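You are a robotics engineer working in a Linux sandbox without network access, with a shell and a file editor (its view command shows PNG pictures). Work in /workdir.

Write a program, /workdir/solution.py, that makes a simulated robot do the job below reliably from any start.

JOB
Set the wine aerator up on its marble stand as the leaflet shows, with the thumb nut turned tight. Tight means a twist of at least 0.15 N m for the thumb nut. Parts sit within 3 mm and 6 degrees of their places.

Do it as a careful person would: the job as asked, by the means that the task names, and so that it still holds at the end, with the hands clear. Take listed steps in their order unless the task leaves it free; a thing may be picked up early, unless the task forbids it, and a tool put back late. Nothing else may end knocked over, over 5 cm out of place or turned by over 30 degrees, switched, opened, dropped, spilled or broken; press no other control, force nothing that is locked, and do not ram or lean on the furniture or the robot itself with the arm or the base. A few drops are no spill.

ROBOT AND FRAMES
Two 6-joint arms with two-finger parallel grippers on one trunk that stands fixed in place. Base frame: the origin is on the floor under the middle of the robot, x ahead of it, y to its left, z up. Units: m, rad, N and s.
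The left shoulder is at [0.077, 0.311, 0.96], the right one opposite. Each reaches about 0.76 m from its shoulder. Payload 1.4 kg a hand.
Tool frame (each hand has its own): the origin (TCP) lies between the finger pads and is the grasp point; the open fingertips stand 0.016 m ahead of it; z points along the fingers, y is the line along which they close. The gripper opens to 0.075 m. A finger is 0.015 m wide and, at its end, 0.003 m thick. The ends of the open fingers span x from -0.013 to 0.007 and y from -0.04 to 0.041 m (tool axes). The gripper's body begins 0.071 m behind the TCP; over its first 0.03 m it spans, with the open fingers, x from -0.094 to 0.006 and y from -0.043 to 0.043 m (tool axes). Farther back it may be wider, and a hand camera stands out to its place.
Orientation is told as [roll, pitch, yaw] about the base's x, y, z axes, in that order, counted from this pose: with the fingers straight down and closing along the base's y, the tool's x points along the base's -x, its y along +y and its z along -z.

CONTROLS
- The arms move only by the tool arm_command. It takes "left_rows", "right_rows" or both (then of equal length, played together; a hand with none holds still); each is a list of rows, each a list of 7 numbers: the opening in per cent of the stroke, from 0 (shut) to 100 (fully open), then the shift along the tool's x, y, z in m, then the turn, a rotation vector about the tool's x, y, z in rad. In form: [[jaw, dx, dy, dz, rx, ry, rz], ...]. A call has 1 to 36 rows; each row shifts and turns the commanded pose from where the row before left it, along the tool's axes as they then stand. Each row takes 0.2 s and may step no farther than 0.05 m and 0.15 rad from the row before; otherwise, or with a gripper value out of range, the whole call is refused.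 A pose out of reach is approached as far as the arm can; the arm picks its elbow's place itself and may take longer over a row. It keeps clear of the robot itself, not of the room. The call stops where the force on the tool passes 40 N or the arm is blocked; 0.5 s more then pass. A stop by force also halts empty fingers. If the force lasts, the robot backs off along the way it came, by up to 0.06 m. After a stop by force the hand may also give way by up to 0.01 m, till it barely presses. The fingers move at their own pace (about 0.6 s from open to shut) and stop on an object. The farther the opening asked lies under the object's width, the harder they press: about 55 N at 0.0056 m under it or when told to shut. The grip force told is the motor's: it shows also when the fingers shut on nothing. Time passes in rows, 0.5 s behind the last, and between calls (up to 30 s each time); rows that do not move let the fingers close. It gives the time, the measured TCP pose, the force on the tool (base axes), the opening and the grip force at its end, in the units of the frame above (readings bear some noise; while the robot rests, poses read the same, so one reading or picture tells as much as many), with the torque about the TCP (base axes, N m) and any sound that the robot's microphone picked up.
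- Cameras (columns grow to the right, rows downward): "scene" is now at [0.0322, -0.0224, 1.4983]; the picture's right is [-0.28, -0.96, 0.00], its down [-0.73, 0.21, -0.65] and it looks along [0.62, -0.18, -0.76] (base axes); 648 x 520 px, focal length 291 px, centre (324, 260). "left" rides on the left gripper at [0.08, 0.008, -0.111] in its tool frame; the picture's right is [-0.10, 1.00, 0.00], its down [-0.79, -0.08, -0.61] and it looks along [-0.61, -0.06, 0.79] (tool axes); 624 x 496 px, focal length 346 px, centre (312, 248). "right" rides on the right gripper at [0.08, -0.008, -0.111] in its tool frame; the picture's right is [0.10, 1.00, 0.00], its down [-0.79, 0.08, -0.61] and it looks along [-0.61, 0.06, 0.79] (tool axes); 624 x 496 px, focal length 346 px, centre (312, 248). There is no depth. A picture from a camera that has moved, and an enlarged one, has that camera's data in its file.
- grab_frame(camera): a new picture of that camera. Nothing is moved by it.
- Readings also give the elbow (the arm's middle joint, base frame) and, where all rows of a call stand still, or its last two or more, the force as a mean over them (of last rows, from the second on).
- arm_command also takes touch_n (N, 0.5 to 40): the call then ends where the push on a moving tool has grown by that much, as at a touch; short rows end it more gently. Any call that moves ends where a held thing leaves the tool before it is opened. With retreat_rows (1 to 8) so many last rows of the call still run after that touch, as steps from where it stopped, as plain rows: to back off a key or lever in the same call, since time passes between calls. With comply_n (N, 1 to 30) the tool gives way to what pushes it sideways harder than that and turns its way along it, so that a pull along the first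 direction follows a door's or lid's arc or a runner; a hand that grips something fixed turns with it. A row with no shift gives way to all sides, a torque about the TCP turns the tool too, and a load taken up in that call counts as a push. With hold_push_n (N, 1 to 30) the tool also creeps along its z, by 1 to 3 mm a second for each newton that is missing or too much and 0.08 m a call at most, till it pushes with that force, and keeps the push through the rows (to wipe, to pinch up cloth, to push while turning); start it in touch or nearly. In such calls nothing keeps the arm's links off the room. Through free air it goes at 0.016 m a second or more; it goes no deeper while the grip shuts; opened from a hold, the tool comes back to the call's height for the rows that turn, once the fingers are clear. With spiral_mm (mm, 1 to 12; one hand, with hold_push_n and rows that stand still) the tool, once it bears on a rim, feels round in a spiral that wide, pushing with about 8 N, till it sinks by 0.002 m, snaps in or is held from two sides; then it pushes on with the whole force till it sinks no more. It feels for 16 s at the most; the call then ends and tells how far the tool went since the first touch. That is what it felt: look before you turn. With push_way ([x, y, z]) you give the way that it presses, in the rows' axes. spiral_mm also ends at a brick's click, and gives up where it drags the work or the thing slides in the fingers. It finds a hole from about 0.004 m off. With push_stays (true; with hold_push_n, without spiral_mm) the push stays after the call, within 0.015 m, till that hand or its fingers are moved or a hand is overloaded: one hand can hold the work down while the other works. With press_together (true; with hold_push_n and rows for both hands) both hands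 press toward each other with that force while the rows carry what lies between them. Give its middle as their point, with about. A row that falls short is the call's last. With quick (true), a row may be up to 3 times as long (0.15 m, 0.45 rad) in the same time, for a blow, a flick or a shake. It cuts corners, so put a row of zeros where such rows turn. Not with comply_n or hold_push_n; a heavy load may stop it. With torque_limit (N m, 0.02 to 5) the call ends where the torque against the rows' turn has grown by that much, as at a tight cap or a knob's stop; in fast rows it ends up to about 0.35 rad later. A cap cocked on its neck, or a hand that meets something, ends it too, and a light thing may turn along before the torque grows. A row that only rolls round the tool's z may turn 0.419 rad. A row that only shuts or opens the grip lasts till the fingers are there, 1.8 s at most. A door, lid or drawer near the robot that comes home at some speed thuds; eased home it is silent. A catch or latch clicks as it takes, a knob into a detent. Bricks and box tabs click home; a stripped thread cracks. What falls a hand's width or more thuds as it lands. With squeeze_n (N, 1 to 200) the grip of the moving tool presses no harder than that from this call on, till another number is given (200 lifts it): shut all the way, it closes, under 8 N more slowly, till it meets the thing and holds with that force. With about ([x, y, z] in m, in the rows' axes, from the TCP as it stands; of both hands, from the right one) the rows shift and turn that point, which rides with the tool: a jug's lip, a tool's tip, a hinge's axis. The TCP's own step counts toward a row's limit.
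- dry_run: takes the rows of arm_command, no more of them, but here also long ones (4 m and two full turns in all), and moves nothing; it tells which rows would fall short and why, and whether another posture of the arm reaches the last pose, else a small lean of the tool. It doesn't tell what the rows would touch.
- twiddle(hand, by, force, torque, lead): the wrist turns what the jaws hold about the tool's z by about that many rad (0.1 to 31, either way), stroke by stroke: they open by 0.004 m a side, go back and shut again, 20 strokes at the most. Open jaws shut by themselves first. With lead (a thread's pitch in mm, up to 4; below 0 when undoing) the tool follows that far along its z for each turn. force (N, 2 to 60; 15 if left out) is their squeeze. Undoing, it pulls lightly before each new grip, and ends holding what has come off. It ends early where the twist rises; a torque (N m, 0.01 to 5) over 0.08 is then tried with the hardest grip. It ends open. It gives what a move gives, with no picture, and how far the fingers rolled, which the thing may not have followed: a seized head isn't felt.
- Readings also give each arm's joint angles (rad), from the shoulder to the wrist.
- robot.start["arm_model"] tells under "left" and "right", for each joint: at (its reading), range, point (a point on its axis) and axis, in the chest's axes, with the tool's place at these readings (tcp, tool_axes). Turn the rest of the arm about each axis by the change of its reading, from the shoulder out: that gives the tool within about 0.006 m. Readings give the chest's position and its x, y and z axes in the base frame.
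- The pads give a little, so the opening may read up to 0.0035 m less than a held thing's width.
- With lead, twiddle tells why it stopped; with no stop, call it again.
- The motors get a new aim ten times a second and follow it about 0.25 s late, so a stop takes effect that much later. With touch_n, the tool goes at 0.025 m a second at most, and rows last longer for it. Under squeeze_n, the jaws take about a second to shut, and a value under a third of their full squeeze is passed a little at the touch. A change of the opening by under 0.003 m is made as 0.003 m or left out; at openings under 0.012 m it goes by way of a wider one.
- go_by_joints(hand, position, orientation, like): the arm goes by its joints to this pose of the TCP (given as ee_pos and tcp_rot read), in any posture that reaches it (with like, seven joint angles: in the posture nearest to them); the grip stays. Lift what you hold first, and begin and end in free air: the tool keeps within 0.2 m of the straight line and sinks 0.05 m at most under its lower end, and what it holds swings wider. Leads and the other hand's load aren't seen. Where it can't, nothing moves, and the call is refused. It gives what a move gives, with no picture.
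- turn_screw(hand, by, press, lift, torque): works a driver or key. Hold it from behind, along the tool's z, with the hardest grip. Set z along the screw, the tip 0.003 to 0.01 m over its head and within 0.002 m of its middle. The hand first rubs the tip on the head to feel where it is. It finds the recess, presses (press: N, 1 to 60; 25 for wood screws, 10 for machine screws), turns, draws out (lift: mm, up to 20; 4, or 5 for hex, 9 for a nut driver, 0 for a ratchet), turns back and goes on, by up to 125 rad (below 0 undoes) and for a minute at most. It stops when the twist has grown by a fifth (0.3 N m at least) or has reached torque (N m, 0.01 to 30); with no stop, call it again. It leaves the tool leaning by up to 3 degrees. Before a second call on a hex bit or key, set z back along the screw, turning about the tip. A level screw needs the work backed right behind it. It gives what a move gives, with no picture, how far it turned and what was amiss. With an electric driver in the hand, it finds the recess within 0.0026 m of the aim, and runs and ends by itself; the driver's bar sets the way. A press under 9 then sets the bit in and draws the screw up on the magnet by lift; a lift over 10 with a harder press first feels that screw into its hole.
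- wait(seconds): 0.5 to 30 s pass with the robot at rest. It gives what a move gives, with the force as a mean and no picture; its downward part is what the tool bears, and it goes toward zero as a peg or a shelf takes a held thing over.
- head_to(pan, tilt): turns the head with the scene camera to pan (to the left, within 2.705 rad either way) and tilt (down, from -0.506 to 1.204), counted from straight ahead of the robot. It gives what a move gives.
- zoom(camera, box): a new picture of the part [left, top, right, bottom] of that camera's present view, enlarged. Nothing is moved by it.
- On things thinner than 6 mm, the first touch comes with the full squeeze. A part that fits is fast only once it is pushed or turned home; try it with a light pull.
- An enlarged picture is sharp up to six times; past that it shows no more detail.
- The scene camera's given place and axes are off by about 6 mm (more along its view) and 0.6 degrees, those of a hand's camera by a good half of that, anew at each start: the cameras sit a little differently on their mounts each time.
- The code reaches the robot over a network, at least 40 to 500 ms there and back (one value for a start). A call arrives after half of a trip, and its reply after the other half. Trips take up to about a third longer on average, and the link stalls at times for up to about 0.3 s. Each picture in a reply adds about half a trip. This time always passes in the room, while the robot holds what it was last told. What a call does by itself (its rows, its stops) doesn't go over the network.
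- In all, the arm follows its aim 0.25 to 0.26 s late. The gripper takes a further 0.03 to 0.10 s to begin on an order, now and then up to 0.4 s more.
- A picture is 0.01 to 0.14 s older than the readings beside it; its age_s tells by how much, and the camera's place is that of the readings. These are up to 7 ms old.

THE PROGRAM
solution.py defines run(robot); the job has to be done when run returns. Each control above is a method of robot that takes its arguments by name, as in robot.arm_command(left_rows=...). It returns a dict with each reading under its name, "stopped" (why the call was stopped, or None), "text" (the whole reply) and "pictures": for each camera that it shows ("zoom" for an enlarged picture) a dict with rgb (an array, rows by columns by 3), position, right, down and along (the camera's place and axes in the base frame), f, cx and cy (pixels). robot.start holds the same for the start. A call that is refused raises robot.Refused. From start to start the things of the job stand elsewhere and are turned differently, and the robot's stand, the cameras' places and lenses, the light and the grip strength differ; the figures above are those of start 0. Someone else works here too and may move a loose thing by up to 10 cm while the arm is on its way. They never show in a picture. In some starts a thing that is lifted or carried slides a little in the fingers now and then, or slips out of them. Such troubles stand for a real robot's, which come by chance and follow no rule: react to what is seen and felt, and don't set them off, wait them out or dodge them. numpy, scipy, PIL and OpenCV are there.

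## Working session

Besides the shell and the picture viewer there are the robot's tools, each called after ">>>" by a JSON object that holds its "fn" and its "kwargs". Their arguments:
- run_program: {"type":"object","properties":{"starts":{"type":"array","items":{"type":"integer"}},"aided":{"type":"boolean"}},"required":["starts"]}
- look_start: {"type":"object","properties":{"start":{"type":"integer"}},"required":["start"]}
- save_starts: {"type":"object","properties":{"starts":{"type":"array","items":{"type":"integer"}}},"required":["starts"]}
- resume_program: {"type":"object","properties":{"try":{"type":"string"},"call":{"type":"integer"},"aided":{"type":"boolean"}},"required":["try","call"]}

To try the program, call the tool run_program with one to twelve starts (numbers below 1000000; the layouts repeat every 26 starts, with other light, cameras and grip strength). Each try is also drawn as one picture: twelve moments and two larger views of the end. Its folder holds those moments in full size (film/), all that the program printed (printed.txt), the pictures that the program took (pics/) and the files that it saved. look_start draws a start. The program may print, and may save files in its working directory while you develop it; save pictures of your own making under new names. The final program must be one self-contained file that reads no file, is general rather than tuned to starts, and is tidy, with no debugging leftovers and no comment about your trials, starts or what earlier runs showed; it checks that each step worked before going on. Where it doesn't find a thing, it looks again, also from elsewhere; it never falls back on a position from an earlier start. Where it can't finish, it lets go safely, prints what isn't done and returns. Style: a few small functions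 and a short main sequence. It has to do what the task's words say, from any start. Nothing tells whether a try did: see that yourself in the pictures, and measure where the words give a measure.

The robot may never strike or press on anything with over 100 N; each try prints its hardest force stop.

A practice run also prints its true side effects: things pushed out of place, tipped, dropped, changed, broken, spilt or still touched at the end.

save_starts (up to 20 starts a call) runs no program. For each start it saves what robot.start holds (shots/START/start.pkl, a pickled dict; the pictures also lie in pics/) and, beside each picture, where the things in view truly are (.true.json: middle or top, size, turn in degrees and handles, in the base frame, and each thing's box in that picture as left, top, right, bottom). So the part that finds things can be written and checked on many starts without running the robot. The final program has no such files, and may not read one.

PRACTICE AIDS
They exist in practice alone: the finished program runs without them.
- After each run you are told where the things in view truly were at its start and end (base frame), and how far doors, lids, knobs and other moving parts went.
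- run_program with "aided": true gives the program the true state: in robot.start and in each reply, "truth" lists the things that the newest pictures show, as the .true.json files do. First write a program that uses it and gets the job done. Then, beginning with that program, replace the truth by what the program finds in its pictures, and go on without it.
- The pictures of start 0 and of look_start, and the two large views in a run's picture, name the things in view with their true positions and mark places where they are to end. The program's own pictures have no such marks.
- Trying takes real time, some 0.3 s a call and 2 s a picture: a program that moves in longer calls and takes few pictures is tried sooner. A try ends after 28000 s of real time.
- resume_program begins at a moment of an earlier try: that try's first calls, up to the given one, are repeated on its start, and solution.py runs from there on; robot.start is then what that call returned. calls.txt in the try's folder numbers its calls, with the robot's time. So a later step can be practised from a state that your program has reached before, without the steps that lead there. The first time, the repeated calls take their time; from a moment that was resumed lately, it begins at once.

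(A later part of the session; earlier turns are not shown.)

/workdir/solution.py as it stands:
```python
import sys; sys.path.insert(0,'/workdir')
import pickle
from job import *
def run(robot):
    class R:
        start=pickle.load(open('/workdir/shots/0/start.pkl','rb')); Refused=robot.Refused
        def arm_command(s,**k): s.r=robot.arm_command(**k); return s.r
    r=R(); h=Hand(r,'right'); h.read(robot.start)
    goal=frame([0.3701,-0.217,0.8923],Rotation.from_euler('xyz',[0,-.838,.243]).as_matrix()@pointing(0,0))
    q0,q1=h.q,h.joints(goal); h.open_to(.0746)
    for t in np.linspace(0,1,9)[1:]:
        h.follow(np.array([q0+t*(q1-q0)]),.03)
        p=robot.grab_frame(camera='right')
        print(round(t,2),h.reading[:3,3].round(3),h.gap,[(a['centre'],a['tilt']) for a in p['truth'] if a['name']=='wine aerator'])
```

>>> {"fn": "resume_program", "kwargs": {"try": "043_start104", "call": 329, "aided": true}}

```text
start 104: the program ran to its end; ended at 511 s after 16 calls; force stops 0; side effects: none; picture: runs/046_start104/film.png
truly, at the start (base frame, m): marble aerator stand middle [0.508, -0.005, 0.88], turned -90.0 degrees; drip cup middle [0.413, 0.125, 0.778], turned -90.0 degrees; ring arm middle [0.518, 0.17, 0.779], turned -90.0 degrees; wine aerator middle [0.417, -0.202, 0.819], turned 158.0 degrees; sediment sieve middle [0.519, -0.187, 0.781], turned 6.0 degrees; thumb nut middle [0.372, -0.006, 0.778], turned 147.0 degrees; black work board middle [0.468, 0.0, 0.796], turned -90.0 degrees; aerator leaflet middle [0.678, -0.01, 0.893], turned -90.0 degrees
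truly, at the end (base frame, m): marble aerator stand middle [0.511, -0.006, 0.88], turned -91.0 degrees; drip cup middle [0.511, -0.031, 0.798], turned -45.0 degrees; ring arm middle [0.511, -0.001, 0.969], turned -91.0 degrees; wine aerator middle [0.481, -0.187, 0.819], turned 49.0 degrees; sediment sieve middle [0.551, -0.179, 0.781], turned -13.0 degrees; thumb nut middle [0.512, 0.044, 0.988], turned 165.0 degrees; black work board middle [0.469, -0.001, 0.796], turned -90.0 degrees; dip dish middle [0.67, -0.36, 0.78], turned -90.0 degrees; aerator leaflet middle [0.678, -0.01, 0.893], turned -90.0 degrees; middle table drawer middle [0.563, 0.0, 0.639], slid to 0.0 (shut 0.0, open 0.33); tumbler middle [0.68, -0.51, 0.806], turned -90.0 degrees
truly, parts that move: middle table drawer slides from 0 (shut) to 330 (open) mm: 0 at the start, 0 to 0 on the way, 0 at the end
0.12 [ 0.259 -0.323  0.992] 0.0741 [([0.415, -0.204, 0.819], 0)]
0.25 [ 0.286 -0.316  0.974] 0.0741 [([0.415, -0.204, 0.819], 0)]
0.38 [ 0.308 -0.301  0.956] 0.0741 [([0.415, -0.204, 0.819], 0)]
0.5 [ 0.329 -0.287  0.94 ] 0.0741 [([0.415, -0.204, 0.819], 0)]
0.62 [ 0.344 -0.271  0.925] 0.0741 [([0.439, -0.198, 0.821], 100)]
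0.75 [ 0.358 -0.254  0.914] 0.0741 [([0.481, -0.187, 0.819], 180)]
0.88 [ 0.365 -0.236  0.901] 0.0741 [([0.481, -0.187, 0.819], 180)]
1.0 [ 0.37  -0.216  0.892] 0.0741 [([0.481, -0.187, 0.819], 180)]
```

```bash
cd /workdir && ls && wc -l geo.py parts.py arms.py seeing.py cell.py job.py
```

```text
__pycache__
arms.py
build.py
cell.py
dev.py
doc.txt
drops.sh
droptest.py
dry.py
ed.py
emu.py
geo.py
harness.py
held.py
ins.py
job.py
kin.py
lay.py
lint.py
logs.py
mis.sh
mont.py
nut.py
nut2.py
nut3.py
nut4.py
old
parts.py
pics
plot.py
res.py
resid.py
resume.json
runs
seeing.py
shots
slides.py
slips.py
solution.py
start0
strokes.py
stub.py
t10.py
t11.py
t12.py
t13.py
t14.py
t15.py
t16.py
t3.py
t4.py
t5.py
t6.py
t7.py
t8.py
t9.py
tmp
tr.sh
upg.py
viz.py
wall.py
  328 geo.py
   39 parts.py
  271 arms.py
  149 seeing.py
  298 cell.py
  343 job.py
 1428 total
```

```bash
cd /workdir && cp old/v43/solution.py solution.py && cat job.py
```

```text
from cell import *

TWIST, PITCH = 0.32, 0.00125


# ---------------------------------------------------------------- choosing grasps

def blindness(cell, hand, part, poses):
    """The share of the camera's lines of sight to a part that other things cut off, at and before tool poses."""
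    starts = np.outer([-.3, 0, .3], (0, part.width, 0))[:, None, None]
    eyes = hand.mount[:3, 3] - np.outer([0, 0.055], UP)
    sight = carry(poses, (starts + (eyes[:, None] - starts) * np.linspace(.2, .9, 8)[:, None]).reshape(-1, 3))
    free = np.min([thing.distance(sight) for thing in cell.seen[1:] if thing is not part], 0)
    return np.exp(-free.reshape(-1, 6, 8).min(2) / 0.006).mean(1)


def rate(cell, hand, part, poses, rise):
    """The cost of gripping or releasing at tool poses: by room, view, nearness to a miss, posture and reach."""
    ways = np.array([poses, backed(poses, .02), backed(poses), lifted(poses, rise / 2), lifted(poses, rise + .01)])
    q, obstacles = hand.joints(ways), cell.obstacles(hand, part, cell.other(hand))
    slack, cost = hand.arm.slack(q).min(0), np.full(poses.shape[:-2], np.inf)
    near = slack > 0.04
    gaps = hand.clearances(q[:, near], part.opening, obstacles)
    cost[near] = np.where(gaps.min((0, 1)) > 0.0005, np.exp(-gaps / 0.007).max(1).sum(0), np.inf)
    cost[near] += 1.5 * blindness(cell, hand, part, poses[near]) ** 2
    cost += sum(np.exp(-norm((poses - miss) * [2, 2, 2, 10], axis=(-2, -1)) ** 2) for miss in hand.misses)
    cost += (0.68 + poses[..., 2, 2]).clip(0) + 0.1 * abs(q[0, ..., 4] - np.pi / 2) + 0.1 * abs(q[0, ..., 5])
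    return cost + np.exp(-slack / 0.15)


def rate_grasps(cell, hand, part, pose):
    """The cost of each of a part's grasps when it is at a pose."""
    return rate(cell, hand, part, pose @ part.grasps, part.rise)


def at_best_turn(part, cost):
    """The cost of grasps when a round part is free to turn about its axis."""
    return cost.min(0) if part.round else cost


def rate_at_home(cell, hand, part):
    """The cost of each grasp for seating a part; the camera has to be under the fingers and to face the seat."""
    seat = carry(inv(part.grasps @ hand.mount), -0.025 * UP)
    blind = (part.grasps[..., 2, 0] > 0) | (seat[..., 1] < -0.9 * seat[..., 2])
    return at_best_turn(part, rate_grasps(cell, hand, part, part.home)) + np.where(blind, np.inf, 0)


def free_spots(cell, part):
    """Poses in which a part could be set down on the board, clear of the other things; the aerator stands in its holder."""
    spots = frame(RNG.uniform([-.22, -.07, 0], [.22, .06, 0], (4000, 3))) @ spin(RNG.uniform(0, 2 * np.pi, 4000))
    spots = spots @ RNG.choice(part.rests[part is cell.aerator:], 4000)
    spots = cell.board.pose @ spots[(abs(carry(spots, part.shape.hull)[..., :2]) < [.247, .097]).all((1, 2))]
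    room = [thing.distance(carry(spots, part.shape.hull)).min(1) for thing in cell.seen[1:] if thing is not part]
    spots = spots[np.min(room, 0) > 0.02][:60]
    return np.r_[lifted(cell.holder.pose, [0.003]), spots] if part is cell.aerator else spots


def plan(cell, part):
    """The best hand and grasp, if any, for taking a part to its place, and the spot for a new grasp if it needs one."""
    takes = {hand: rate_grasps(cell, hand, part, part.pose) for hand in cell.hands}
    gives = {hand: rate_at_home(cell, hand, part) for hand in cell.hands}
    options = [(takes[hand] + gives[hand], hand, None) for hand in cell.hands]
    if min(cost.min() for cost, *_ in options) > 5:
        for spot in free_spots(cell, part):
            there = {hand: rate_grasps(cell, hand, part, spot) for hand in cell.hands}
            onward = min((there[hand] + gives[hand]).min() for hand in cell.hands)
            options += [(takes[hand] + at_best_turn(part, there[hand]) + onward, hand, spot) for hand in cell.hands]
    cost, hand, spot = min(options, key=lambda option: option[0].min())
    note('plan', part.name, hand.side, cost.min(), np.unravel_index(cost.argmin(), cost.shape), spot is not None)  # dev
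    if np.isfinite(cost.min()):
        return hand, part.grasps.reshape(-1, 4, 4)[cost.argmin()], spot


def best_target(cell, hand, part, targets):
    """Of some poses, each turned about its axis if the held part is round, the one at which it is best set down."""
    targets = (targets[..., None, :, :] @ spin(YAWS if part.round else YAWS[:1])).reshape(-1, 4, 4)
    cost = rate(cell, hand, part, targets @ inv(part.local), part.rise) - 3 * targets[:, 2, 2]
    if not np.isfinite(cost).any():
        raise Mishap(f'the {part.name} does not lie well in the hand')
    return targets[cost.argmin()]


def stroke_of(cell, hand):
    """The grasps on the seated nut along the longest clockwise stroke that a hand can make."""
    post = cell.nut.home
    facing = angle(UP, post[:3, 0], post[:3, 3] - hand.arm.points[0])
    kinds = grasps(facing + np.radians(np.arange(70, -71, -5)), np.radians([33, 40, 47, 54]), [0.0176])
    fine = (rate(cell, hand, cell.nut, post @ kinds, 0.01) < 2.5) & (hand.arm.slack(hand.joints(post @ kinds)) > 0.2)
    runs = [run for k in range(kinds.shape[1])
            for run in np.split(kinds[:, k], 1 + np.flatnonzero(np.diff(fine[:, k])))[int(~fine[0, k])::2]]
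    return max(runs, key=len, default=[])


# ---------------------------------------------------------------- handling

def approach(cell, hand, part, grasp):
    """Takes a hand, with open fingers, to a little way before a grasp."""
    hand.open_to(part.opening if hand.calibrated else 0.075)
    go_to(cell, hand, backed(part.pose @ grasp))
    hand.open_to(part.opening)


def measure(cell, hand, part, shift, twist):
    """Measures a loose or held part with a hand's camera, and with more care if it leans or has moved."""
    with suppress(Mishap):
        if examine(cell, hand, {part: (shift, twist)}).covered or part is hand.load or likelihood(part.pose) > 0.96:
            return
    study(cell, hand, part)
    examine(cell, hand, {part: (0.002, 0.03)})


def inspect(cell, part):
    """Measures a loose part from over it, with the nearer hand's camera."""
    hand = min(cell.hands, key=lambda hand: norm(hand.rest[:3, 3] - part.middle))
    for pose in RNG.permutation(vantages(cell, hand, part.middle)[:9])[:1]:
        go_to(cell, hand, pose)
        measure(cell, hand, part, 0.007, 0.15)


def reach_for(cell, part):
    """Brings a hand before a grasp that still seems good from near; gives the plan."""
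    if part.local is None:
        raise Mishap(f'the {part.name} is not to be seen')
    for limit in (5, 5, np.inf, np.inf):
        if not (choice := plan(cell, part)):
            inspect(cell, part)
            continue
        hand, grasp, _ = choice
        approach(cell, hand, part, grasp)
        measure(cell, hand, part, 0.007, 0.15)
        near = norm(offset(hand.pose, backed(part.pose @ grasp)) * np.repeat([30, 3], 3)) < 1
        if near and rate(cell, hand, part, part.pose @ grasp[None], part.rise)[0] < limit:
            return choice
    raise Mishap(f'the {part.name} cannot be gripped where it lies')


def pick(cell, part):
    """Takes a part up; gives the hand, and the spot for a new grasp if it needs one."""
    hand, grasp, spot = reach_for(cell, part)
    for length in (0.04, 0.012):
        hand.slide(backed(part.pose @ grasp, length), within=0.002)
        examine(cell, hand, {part: (0.0015, 0.03)})
    hand.slide(part.pose @ grasp, 0.006, 0.001)
    hand.grip(0, squeeze_n=part.squeeze)
    note('gripped', hand.gap)  # dev
    if abs(hand.gap - part.width) > 0.005:
        hand.grip(part.opening)
        raise Mishap(f'the fingers missed the {part.name}')
    part.put(part.pose, hand)
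    hand.load, hand.strikes = part, 0
    hand.slide(lifted(hand.pose, part.rise), tries=1)
    return hand, spot


def align(cell, hand, part, near=True):
    """Measures the held part against the stand, and from near by its base; gives the tool pose that has it in place."""
    doubts = {part.base: ((.001, .001, 0), (0, 0, .01)), cell.stand: (0.001, 0.005)} if near else {cell.stand: (0.003, 0.015)}
    examine(cell, hand, {**doubts, part: (0.001, 0.03)}, np.r_[part.hull, carry(part.home, part.shape.hull)])
    goal = part.spun(part.home) @ inv(part.local)
    note('  left', offset(part.pose, goal @ part.local))  # dev
    return goal


def bring(cell, hand, part):
    """Brings a held part to just over the mouth of its seat; gives the tool pose that has it in its place."""
    hand.travel(lifted(best_target(cell, hand, part, part.home), part.rise + 0.01) @ inv(part.local), cell.obstacles(hand))
    goal = align(cell, hand, part, near=False)
    for height in part.over:
        for _ in range(3):
            hand.slide(lifted(goal, height), 0.006, 0, 1)
            goal = align(cell, hand, part)
            left = offset(part.pose, lifted(goal, height) @ part.local)
            if norm(left * [1, 1, .3, .04, .04, .04]) < (0.0012 if height == part.over[-1] else 0.002):
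                break
    return goal


def insert(cell, hand, part, goal):
    """Lowers a part into its seat step by step, and wiggles it where it catches."""
    for height in part.inside:
        hand.slide(lifted(goal, height), 0.004, 0, 1)
        for attempt in range(6):
            goal = align(cell, hand, part)
            left = offset(part.pose, lifted(goal, height) @ part.local)
            if norm(left[:2]) > 0.0045 or norm(left[3:]) > 0.1:
                raise Mishap(f'the {part.name} has caught on its seat')
            if left[2] > -0.002 - 0.00025 * attempt * (height == part.inside[-1]):
                break
            if attempt == 5:
                raise Mishap(f'the {part.name} does not go in')
            hand.wiggle((left[:3] * [.5, .5, 1]).clip(-0.001, 0.001), min(0.002 + 0.001 * attempt, -left[2]))


def release(hand, parent=None):
    part, hand.load = hand.load, None
    part.put(part.pose, parent)
    hand.grip(part.opening)
    hand.slide(backed(hand.pose), tries=1)


def set_down(cell, hand, spots):
    """Sets the held part down at the best of some spots."""
    part = hand.load
    target = best_target(cell, hand, part, spots)
    hand.travel(lifted(target, part.rise) @ inv(part.local), cell.obstacles(hand))
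    for height in (0.4 * part.rise, 0):
        with suppress(Mishap):
            examine(cell, hand, {part: (0.001, 0.03)})
        hand.slide(lifted(part.spun(target), height) @ inv(part.local), 0.005, 0.002)
    release(hand)


def mount(cell, part):
    """Takes a part to its place; sets it down instead if it needs a new grasp or this one has failed twice."""
    hand, spot = (part.parent, None) if part.parent in cell.hands else pick(cell, part)
    if hand.strikes > 1:
        return set_down(cell, hand, free_spots(cell, part))
    measure(cell, hand, part, 0.002, 0.05)
    if spot is not None:
        return set_down(cell, hand, spot)
    insert(cell, hand, part, bring(cell, hand, part))
    release(hand, part.base)
    examine(cell, hand, {cell.stand: (0.001, 0.005), part: (0.002, 0.03)}, part.hull)
    check_seat(part)
    for hand in cell.hands:
        hand.misses.clear()


def watch_nut(cell, hand, shift=0.001):
    """Measures the nut on its stud; gives the way that it has yet to go."""
    examine(cell, hand, {cell.stand: (shift, 5 * shift), cell.ring_arm: (0.0002, 0.01), cell.nut: (0.001, 0.005)},
            cell.nut.hull)
    return check_seat(cell.nut)


def turn_nut(cell, hand, stroke, step, twist):
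    """Turns the nut along a stroke, pressing it down till its thread holds; tells whether it stood up to the twist."""
    for run_up in stroke[2], stroke[4]:
        hand.follow(hand.joints(cell.nut.pose @ run_up[None]), 0.025)
    hand.grip(0, squeeze_n=200)
    sink = PITCH * np.arange(1, len(stroke) - 4) / 36 + (0 if cell.threaded else 0.004)
    stopped = hand.follow(hand.joints(lifted(cell.nut.pose @ stroke[5:], -sink)), step, torque_limit=twist)
    hand.grip(cell.nut.width + 0.012)
    return 'torque' in (stopped or '')


def tighten(cell):
    """Runs the nut down in quick strokes, and then turns it slowly till it has twice stood up to the full twist."""
    nut = cell.nut
    hand, stroke = max(((hand, stroke_of(cell, hand)) for hand in cell.hands), key=lambda option: len(option[1]))
    if len(stroke) < 10:
        raise Mishap('the thumb nut is out of reach')
    approach(cell, hand, nut, stroke[0])
    watch_nut(cell, hand, 0.003)
    hand.slide(backed(nut.pose @ stroke[0], 0.015))
    first, stops = watch_nut(cell, hand), 0
    note('stroke', hand.side, len(stroke), stroke[0])  # dev
    hand.slide(nut.pose @ stroke[0], 0.006)
    for _ in range(900 // (len(stroke) - 5)):
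        firm = turn_nut(cell, hand, stroke[:14], 0.007, TWIST) if stops else turn_nut(cell, hand, stroke, 0.025, 0.25)
        height = watch_nut(cell, hand)
        cell.threaded |= height < min(first, nut.thread) - 0.0006
        stops = stops + 1 if firm and height < 0.001 else 0
        if stops == 3:
            cell.tight, cell.ring_arm.local = True, cell.ring_arm.place
            return hand.slide(backed(hand.pose), tries=1)
        reached = np.argmin(norm(rotvec(inv(hand.pose) @ nut.pose @ stroke), axis=1))
        if why := hand.follow(hand.joints(nut.pose @ stroke[reached::-1]), 0.033):
            raise Mishap(why)
        watch_nut(cell, hand)
    raise Mishap('the thumb nut does not get tight')


def withdraw(cell, hand):
    """Takes a hand clear of the work after a mishap, with what it still holds, and notes where it was bound."""
    part, hand.strikes = hand.load, hand.strikes + 1
    hand.misses.append(hand.aim)
    hand.command(np.eye(4)[None])
    if part and abs(hand.gap - part.width) > 0.008:
        part.parent = part.local = hand.load = None
    if hand.load:
        off = offset(part.home, part.pose)
        if norm(off[:2]) < 0.02 and off[2] < part.rise:
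            hand.slide(lifted(hand.pose, part.rise - off[2]), 0.006)
    elif norm(offset(hand.pose, hand.rest)) > 0.1:
        if hand.jaw == 0:
            hand.grip(hand.gap + 0.015)
        for goal in (backed(hand.pose, 0.04), lifted(backed(hand.pose, 0.04), 0.04)):
            if hand.arm.slack(hand.joints(goal)) > 0:
                hand.slide(goal, tries=1)


# ---------------------------------------------------------------- the job

def undone(cell):
    """The steps that are left, in the leaflet's order."""
    steps = [(f'place the {part.name}', not part.mounted, partial(mount, cell, part)) for part in cell.parts]
    steps.insert(3, ('tighten the thumb nut', not cell.tight, partial(tighten, cell)))
    return [(words, step) for words, left, step in steps if left]


def advance(cell):
    """Checks the work and does the next step; tells whether it has found the job done."""
    take_stock(cell)
    checkpoint(cell)  # dev
    for _, step in (steps := undone(cell))[:1]:
        step()
    return not steps


def let_go(cell):
    """Sets down what a hand still holds, and takes both hands clear."""
    for hand in cell.hands:
        if hand.load:
            set_down(cell, hand, free_spots(cell, hand.load))
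    park(cell)
    return True


def attempt(cell, action):
    """Gives what an action gives, or takes the hands clear if it fails."""
    try:
        return action(cell)
    except (Mishap, cell.head.robot.Refused, np.linalg.LinAlgError) as mishap:
        print('A step failed:', mishap)
        note('MISHAP', mishap)  # dev
        for hand in cell.hands:
            with suppress(Mishap):
                withdraw(cell, hand)


def run(robot):
    cell = Cell(robot)
    for _ in range(30):
        if attempt(cell, advance):
            return
        if cell.setbacks >= 10:
            break
    any(attempt(cell, let_go) for _ in range(3))
    print('Not done:', ', '.join(words for words, _ in undone(cell)) or 'the last check')


def checkpoint(cell): pass  # dev
```

```bash
cd /workdir && cat parts.py arms.py
```

```text
from geo import *

BOARD = Shape(sweep([(0, -9), (0, 0)], half=(250, 100), sides=4))
HOLDER, HOLDER_ON_BOARD = Shape(sweep([(23, 0), (23, 63), (19, 63), (19, 3)])), frame((0.135, -0.045, 0))
STAND = Shape(sweep([(20, 0), (20, 18.5), (18.5, 20)], half=(60, 32), sides=32),
              sweep([(16, 20), (9, 28), (9, 182), (13, 187), (13, 190)], BRASS, -50),
              sweep([(6, 190), (6, 206.9), (4, 209.6)], BRASS, -50, sides=4),
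              sweep([(3.85, 209.6), (3.85, 220), (2.85, 221)], ANY, -50, sides=32),
              sweep([(33.5, 20), (33.5, 25), (30.75, 25), (29.25, 23.5), (29.25, 20), (33.5, 20)], BRASS, 25))
CUP = Shape(sweep([(27, 0), (28.5, 2), (28.5, 18), (25.5, 18), (25.5, 4)], STEEL))
RING_ARM = Shape(sweep([(13, 0), (13, 20), (6.25, 20), (6.25, 0), (13, 0)], BRASS, sides=4),
                 sweep([(8, 0), (8, 8)], BRASS, 30.5, (9.5, 0), 4),
                 sweep([(28, 0), (28, 8), (19.7, 8), (18.2, 6.5), (18.2, 0), (28, 0)], BRASS, 75))
NUT = Shape(sweep([(9, 0), (9, 4), (14, 4), (14, 16), (11, 18)], BRASS))
AERATOR = Shape(sweep([(5.2, 0), (5.2, 18), (17.5, 45), (17.5, 60), (26, 60), (26, 100), (23, 100), (23, 65)]),
                sweep([(26, 62), (26.3, 62), (26.3, 88), (26, 88), (26, 62)], RED))
SIEVE = Shape(sweep([(20.2, 0), (22.2, 2), (22.2, 14), (26.5, 14), (26.5, 24), (19, 24), (19, 3)], STEEL))

# Sections of a finger: z, least x, and the inner and outer y from its pad, in mm.
FINGER = np.array([(-63, -92, 3, 25), (-55, -78, 3.4, 25), (-37, -52, 2.4, 18), (-19, -35.7, 1.3, 10.3),
                   (-3, -21.3, .3, 5.9), (12, -7.8, 0, 3.4), (15, -4.4, 0, 2.7)]) / 1000
FINGER_EDGE = 0.0062


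def finger_grid(side):
    z, back, inner, outer = FINGER.T
    front = np.full_like(z, FINGER_EDGE)
    corners = [(front, inner), (front, outer), (back, outer), (back, inner)]
    return np.array([np.c_[x, side * y, z] for x, y in corners[::side]]), ANY, np.zeros((0, 6))


FINGERS = {side: Shape(finger_grid(side)) for side in (1, -1)}
PALM = Shape(sweep([(45, -100), (45, -60)], ANY, -44, (6, 40), 4))
FINGER_POINTS = np.array([(x, y, z) for z, back, *ys in FINGER for y in ys
                          for x in np.linspace(back, FINGER_EDGE, 2 + int(-back / 0.02))])
# Balls round the gripper's body, the wrist and the camera: x, y, z and radius.
BALLS = np.array([(x, y, -83, 26) for x in (-82, -57, -31, -6) for y in (-31, -10, 10, 31)]
                 + [(-44, y, -115, 45) for y in (-15, 15)] + [(-44, 0, -166, 55)]
                 + [(25, 0, -120, 20), (55, 0, -120, 20), (87, 0, -120, 24)]) / 1000
from parts import *

JOINTS = [0, 1, 3, 4, 5, 6]
WORK = np.array([0.5, 0, 0.85])


def pointing(yaw, tilt):
    """The tool's rotation with the fingers tilted from straight down toward a compass direction."""
    return turn(np.multiply.outer(yaw, UP)) @ turn(np.multiply.outer(tilt, (0, -1, 0))) @ np.diag([-1., 1, -1])


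def angle(axis, a, b):
    """The turn about an axis that leads from direction a to direction b."""
    return np.arctan2(np.cross(a, b) @ axis, (a * b).sum(-1) - (a @ axis) * (b @ axis))


class Arm:
    """An arm's kinematics, for one posture or many: a swivel, three parallel hinges and a two-joint wrist."""

    def __init__(self, start, side):
        model = start['arm_model'][side]
        chest = frame(start['chest position'], np.transpose(start['chest axes']))
        self.zero, self.limits = np.array(model['at'])[JOINTS], np.array(model['range'])[JOINTS].T
        self.points = carry(chest, model['point'])[JOINTS]
        self.axes = unit(np.array(model['axis'])[JOINTS] @ chest[:3, :3].T)
        self.tool = chest @ frame(model['tcp'], Rotation.from_matrix(np.transpose(model['tool_axes'])).as_matrix())
        self.wrist = self.points[5] + self.axes[5] * ((self.points[4] - self.points[5]) @ self.axes[5])

    def links(self, q):
        motions = [np.eye(4)]
        for point, axis, change in zip(self.points, self.axes, np.moveaxis(q - self.zero, -1, 0)):
            motions.append(motions[-1] @ about(point, np.multiply.outer(change, axis)))
        return motions[1:]

    def pose(self, q):
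        return self.links(q)[-1] @ self.tool

    def jacobian(self, q):
        links = self.links(q)
        axes = np.array([T[:3, :3] @ axis for T, axis in zip(links, self.axes)])
        levers = self.pose(q)[:3, 3] - [carry(T, point) for T, point in zip(links, self.points)]
        return np.c_[np.cross(axes, levers), axes].T

    def solve(self, T):
        """The joint angles for tool poses; a pose that is too far off gets a straight elbow."""
        (swivel, hinge, _, _, nod, roll), (foot, shoulder, elbow, carpus, _, _) = self.axes, self.points
        turned = lambda axis, by: turn(np.multiply.outer(by, axis))
        M = T @ inv(self.tool)
        d1 = angle(swivel, self.wrist - foot, carry(M, self.wrist) - foot)
        M = about(foot, np.multiply.outer(-d1, swivel)) @ M
        way, level = M[..., :3, :3] @ roll, np.cross(hinge, nod)
        level *= np.sign(level @ roll)
        d5 = angle(nod, roll, level) + np.arcsin(np.clip(way @ np.cross(nod, level), -1, 1))
        pitch = angle(hinge, turned(nod, d5) @ roll, way)
        d6 = angle(roll, nod, inv(turned(hinge, pitch) @ turned(nod, d5)) @ M[..., :3, :3] @ nod)
        reach = carry(M, self.wrist) + turned(hinge, pitch) @ (carpus - self.wrist) - shoulder
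        upper, fore = elbow - shoulder, carpus - elbow
        bend = ((reach ** 2).sum(-1) - upper @ upper - fore @ fore) / (2 * norm(upper) * norm(fore))
        d3 = np.arccos(np.clip(bend, -1, 1)) - angle(hinge, upper, fore)
        d2 = angle(hinge, upper + turned(hinge, d3) @ fore, reach)
        q = self.zero + np.stack([d1, d2, d3, pitch - d2 - d3, d5, d6], -1)
        middle = self.limits.mean(0)
        return middle + (q - middle + np.pi) % (2 * np.pi) - np.pi

    def slack(self, q):
        """How far the postures keep from the joints' limits and from a straight elbow."""
        return np.minimum(q - self.limits[0] - [0, 0, .5, 0, 0, 0], self.limits[1] - q).min(-1)


class Mishap(Exception):
    """A step did not go as planned."""


class Thing:
    """A shape at a pose, which may ride on another thing or on a hand, and the least share of its edges to be seen."""

    ROCKS, least = (0,), 0.4

    def __init__(self, name, shape, parent=None, local=None):
        self.name, self.shape, self.parent, self.local = name, shape, parent, local

    @property
    def pose(self):
        return self.local if self.parent is None else self.parent.pose @ self.local

    @property
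    def middle(self):
        return carry(self.pose, self.shape.middle)

    @property
    def hull(self):
        return carry(self.pose, self.shape.hull)

    def put(self, pose, parent=None):
        self.parent, self.local = parent, pose if parent is None else inv(parent.pose) @ pose

    def distance(self, points):
        return self.shape.distance(carry(inv(self.pose), points))

    def play(self, shift, twist):
        """How it may have moved by about so much, as far as what it rests on allows."""
        return Play(self.middle, (shift, shift, 0), (0, 0, twist))

    def attitudes(self):
        """The ways in which it may rest."""
        return [np.eye(4)]


class Hand:
    """An arm and its gripper, moved in true poses: a Kalman filter learns how these differ from the readings."""

    ZOOM = 3
    # The expected errors of the six joints and of the arm's place and attitude, and how they drift with travel.
    ERRORS = np.repeat([0.035, 0.008, 0.012], [6, 3, 3])
    DRIFT = np.repeat([0.004, 0.0005, 0.001], [6, 3, 3])

    def __init__(self, robot, side):
        self.robot, self.side, self.arm = robot, side, Arm(robot.start, side)
        self.errors, self.doubt = np.zeros(12), np.diag(self.ERRORS ** 2)
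        self.jaw, self.load, self.calibrated = 100., None, False
        self.misses, self.strikes = [], 0
        self.read(robot.start)
        self.lens = robot.start['pictures'][side]
        self.told_mount = self.mount = inv(self.reading) @ camera_pose(self.lens)
        self.looked_from, self.aim = self.q, self.pose

    def read(self, reply):
        rotation = Rotation.from_euler('xyz', reply[self.side + '_tcp_rot']).as_matrix() @ pointing(0, 0)
        self.reading, self.gap = frame(reply[self.side + '_ee_pos'], rotation), reply[self.side + '_finger_gap']

    @property
    def footing(self):
        return frame(self.errors[6:9]) @ about(WORK, self.errors[9:])

    @property
    def q(self):
        return self.arm.solve(self.reading) + self.errors[:6]

    @property
    def pose(self):
        return self.footing @ self.arm.pose(self.q)

    @property
    def gripper(self):
        return [Thing('gripper', shape, self, frame((0, side * self.gap / 2, 0))) for side, shape in (*FINGERS.items(), (0, PALM))]

    def joints(self, poses):
        return self.arm.solve(inv(self.footing) @ poses)

    def sway(self):
        """The play that the tool's true pose has now."""
        travel, self.looked_from = min(norm(self.q - self.looked_from), 2), self.q
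        self.doubt = self.doubt + np.diag(self.DRIFT ** 2) * (travel + 0.02)
        play = Play(self.pose[:3, 3])
        H = np.c_[self.arm.jacobian(self.q), np.eye(6)]
        H[:3, 9:] = np.cross(np.eye(3), play.pivot - WORK).T
        play.scale = np.linalg.cholesky(H @ self.doubt @ H.T)
        self.gain = self.doubt @ H.T @ inv(play.scale).T
        return play

    def learn(self, play):
        self.errors = self.errors + self.gain @ play.x
        self.doubt = self.doubt - self.gain @ (np.eye(6) - play.doubt) @ self.gain.T

    def balls(self, q, gap, loaded=False):
        """Middles and radii of balls that enclose the arm, in each of many postures."""
        links = [self.footing @ T for T in self.arm.links(q)]
        elbow, carpus = (carry(links[k], self.arm.points[k]) for k in (2, 3))
        forearm = elbow[..., None, :] + np.linspace(0, 1, 5)[:, None] * (carpus - elbow)[..., None, :]
        motor = carry(links[3], [1.4 * self.arm.points[4] - 0.4 * self.arm.wrist])
        finger = FINGER_POINTS + [0, gap / 2, 0]
        load = carry(self.load.local, self.load.shape.hull) if loaded and self.load else np.zeros((0, 3))
        points = np.r_[finger, finger * [1, -1, 1], load]
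        middles = np.concatenate([forearm, motor, carry(links[-1] @ self.arm.tool, np.r_[BALLS[:, :3], points])], -2)
        return middles, np.r_[[0.055] * 5, 0.043, BALLS[:, 3], np.zeros(len(points))]

    def clearances(self, q, gap, obstacles, loaded=False):
        """How far the arm keeps from each obstacle (first axis) in each posture."""
        middles, radii = self.balls(q, gap, loaded)
        return np.array([(thing.distance(middles) - radii).min(-1) for thing in obstacles])

    def distance(self, points):
        middles, radii = self.balls(self.q, self.gap)
        middles, radii = np.r_[middles[radii > 0], [self.pose[:3, 3]]], np.r_[radii[radii > 0], self.gap / 2 + 0.01]
        squares = (points ** 2).sum(-1, keepdims=True) - 2 * points @ middles.T + (middles ** 2).sum(-1)
        return (np.sqrt(squares.clip(0)) - radii).min(-1)

    def command(self, moves, **options):
        """Plays motions of the tool as rows; returns why they were stopped, if so."""
        rows = np.c_[np.full(len(moves), self.jaw), moves[:, :3, 3], rotvec(moves)].tolist()
        for k in range(0, len(rows), 36):
            try:
                reply = self.robot.arm_command(**{self.side + '_rows': rows[k:k + 36]}, **options)
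            except self.robot.Refused as refusal:
                raise Mishap(refusal)
            self.read(reply)
            if reply['stopped']:
                return reply['stopped']

    def follow(self, postures, step, **options):
        """Goes through the postures in rows of about the step's length, and backs off if the tool is held up."""
        q, self.aim = np.r_[[self.q], postures] - self.errors[:6], self.footing @ self.arm.pose(postures[-1])
        T = self.arm.pose(q)
        moves = inv(T[:-1]) @ T[1:]
        effort = np.r_[0, np.maximum(norm(moves[:, :3, 3], axis=1), norm(rotvec(moves), axis=1) / 4).cumsum()]
        marks = np.linspace(0, effort[-1], 2 + int(effort[-1] / step))
        T = self.arm.pose(np.transpose([np.interp(marks, effort, joint) for joint in q.T]))
        moves = inv(T[:-1]) @ T[1:]
        stopped, short = self.command(moves, **options), norm(offset(self.reading, T[-1])[:3])
        if not stopped and short > 0.02:
            self.command(inv(moves[::-1][:int(short / step) + 2]))
            raise Mishap('the arm has met something')
        return stopped

    def slide(self, goal, step=0.012, within=0.003, tries=2):
        """Goes in a straight line, and makes up for what the soft joints leave undone."""
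        for attempt in range(tries):
            left = offset(self.pose, goal)
            if norm(left[:3]) < within and norm(left[3:]) < 10 * within:
                break
            postures = self.joints(np.array([moved(self.pose, left * t) for t in np.linspace(.1, 1, 10)]))
            if self.arm.slack(postures[-1]) < -0.03:
                raise Mishap('a pose is out of reach')
            if why := self.follow(postures, step):
                raise Mishap(why)

    def wiggle(self, shift, radius):
        """Shifts the tool in small level circles, which lets a caught part slip into its seat."""
        t = np.linspace(0, 1, 40)[:, None]
        circles = radius * (6 * np.minimum(t, 1 - t)).clip(0, 1) * spin(5 * np.pi * t[:, 0])[:, :3, 0]
        if why := self.follow(self.joints(frame(circles + t * shift) @ self.pose), radius):
            raise Mishap(why)

    def travel(self, goal, obstacles):
        """Goes to a pose along a short curve in joint space that is bent away from the obstacles."""
        start, end, t = self.q, self.joints(goal), np.sin(np.linspace(0, np.pi / 2, 36))[:, None] ** 2
        ends = self.clearances(np.array([start, end]), self.gap, obstacles, True).min(0)
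        wanted = (ends + 0.06 * norm(end - start) * np.c_[t, 1 - t]).min(1).clip(None, 0.03)
        bends, least_slack = np.zeros((1, 2, 1, 6)), min(0.05, *self.arm.slack(np.array([start, end])))
        for spread in np.geomspace(0.25, 0.015, 9) * min(norm(end - start), 2):
            q = start + t * (end - start) + 3 * t * (1 - t) * ((1 - t) * bends[:, 0] + t * bends[:, 1])
            gaps = self.clearances(q, self.gap, obstacles, True).min(0)
            cost = (50 * (wanted - gaps).clip(0) + 20 * (least_slack - self.arm.slack(q)).clip(0)).sum(1)
            for path, weight in (q, 0.2), (self.arm.pose(q)[..., :3, 3], 2):
                cost += weight * norm(np.diff(path, axis=1), axis=2).sum(1)
            best = np.argsort(cost)[:5]
            if len(bends) == 1 and not self.load and (gaps >= wanted - 0.002).all():
                break
            bends = np.r_[bends[best[:1]], bends[RNG.choice(best, 60)] + RNG.normal(size=(60, 2, 1, 6)) * spread]
        note('    way', (gaps[best[0]] - wanted).min(), ends, len(q))  # dev
        if (gaps[best[0]] < np.minimum(wanted / 3, ends.min() - 0.001)).any():
            raise Mishap('there is no free way')
        if why := self.follow(q[best[0]], 0.03):
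            raise Mishap(why)

    def open_to(self, gap):
        """Sets the opening that the fingers take with the next move."""
        self.jaw = float(np.clip(gap / 0.075, 0, 1) * 100)

    def grip(self, gap, **options):
        self.open_to(gap)
        self.command(np.eye(4)[None], **options)

    @property
    def rest(self):
        """A pose close before the shoulder, out of the head's view of the work."""
        foot = self.arm.points[0]
        return frame(foot + [0.17, np.sign(foot[1]) * 0.03, 0.09], pointing(np.sign(foot[1]) * 0.18, 0.25))


def note(*a): pass  # dev
```

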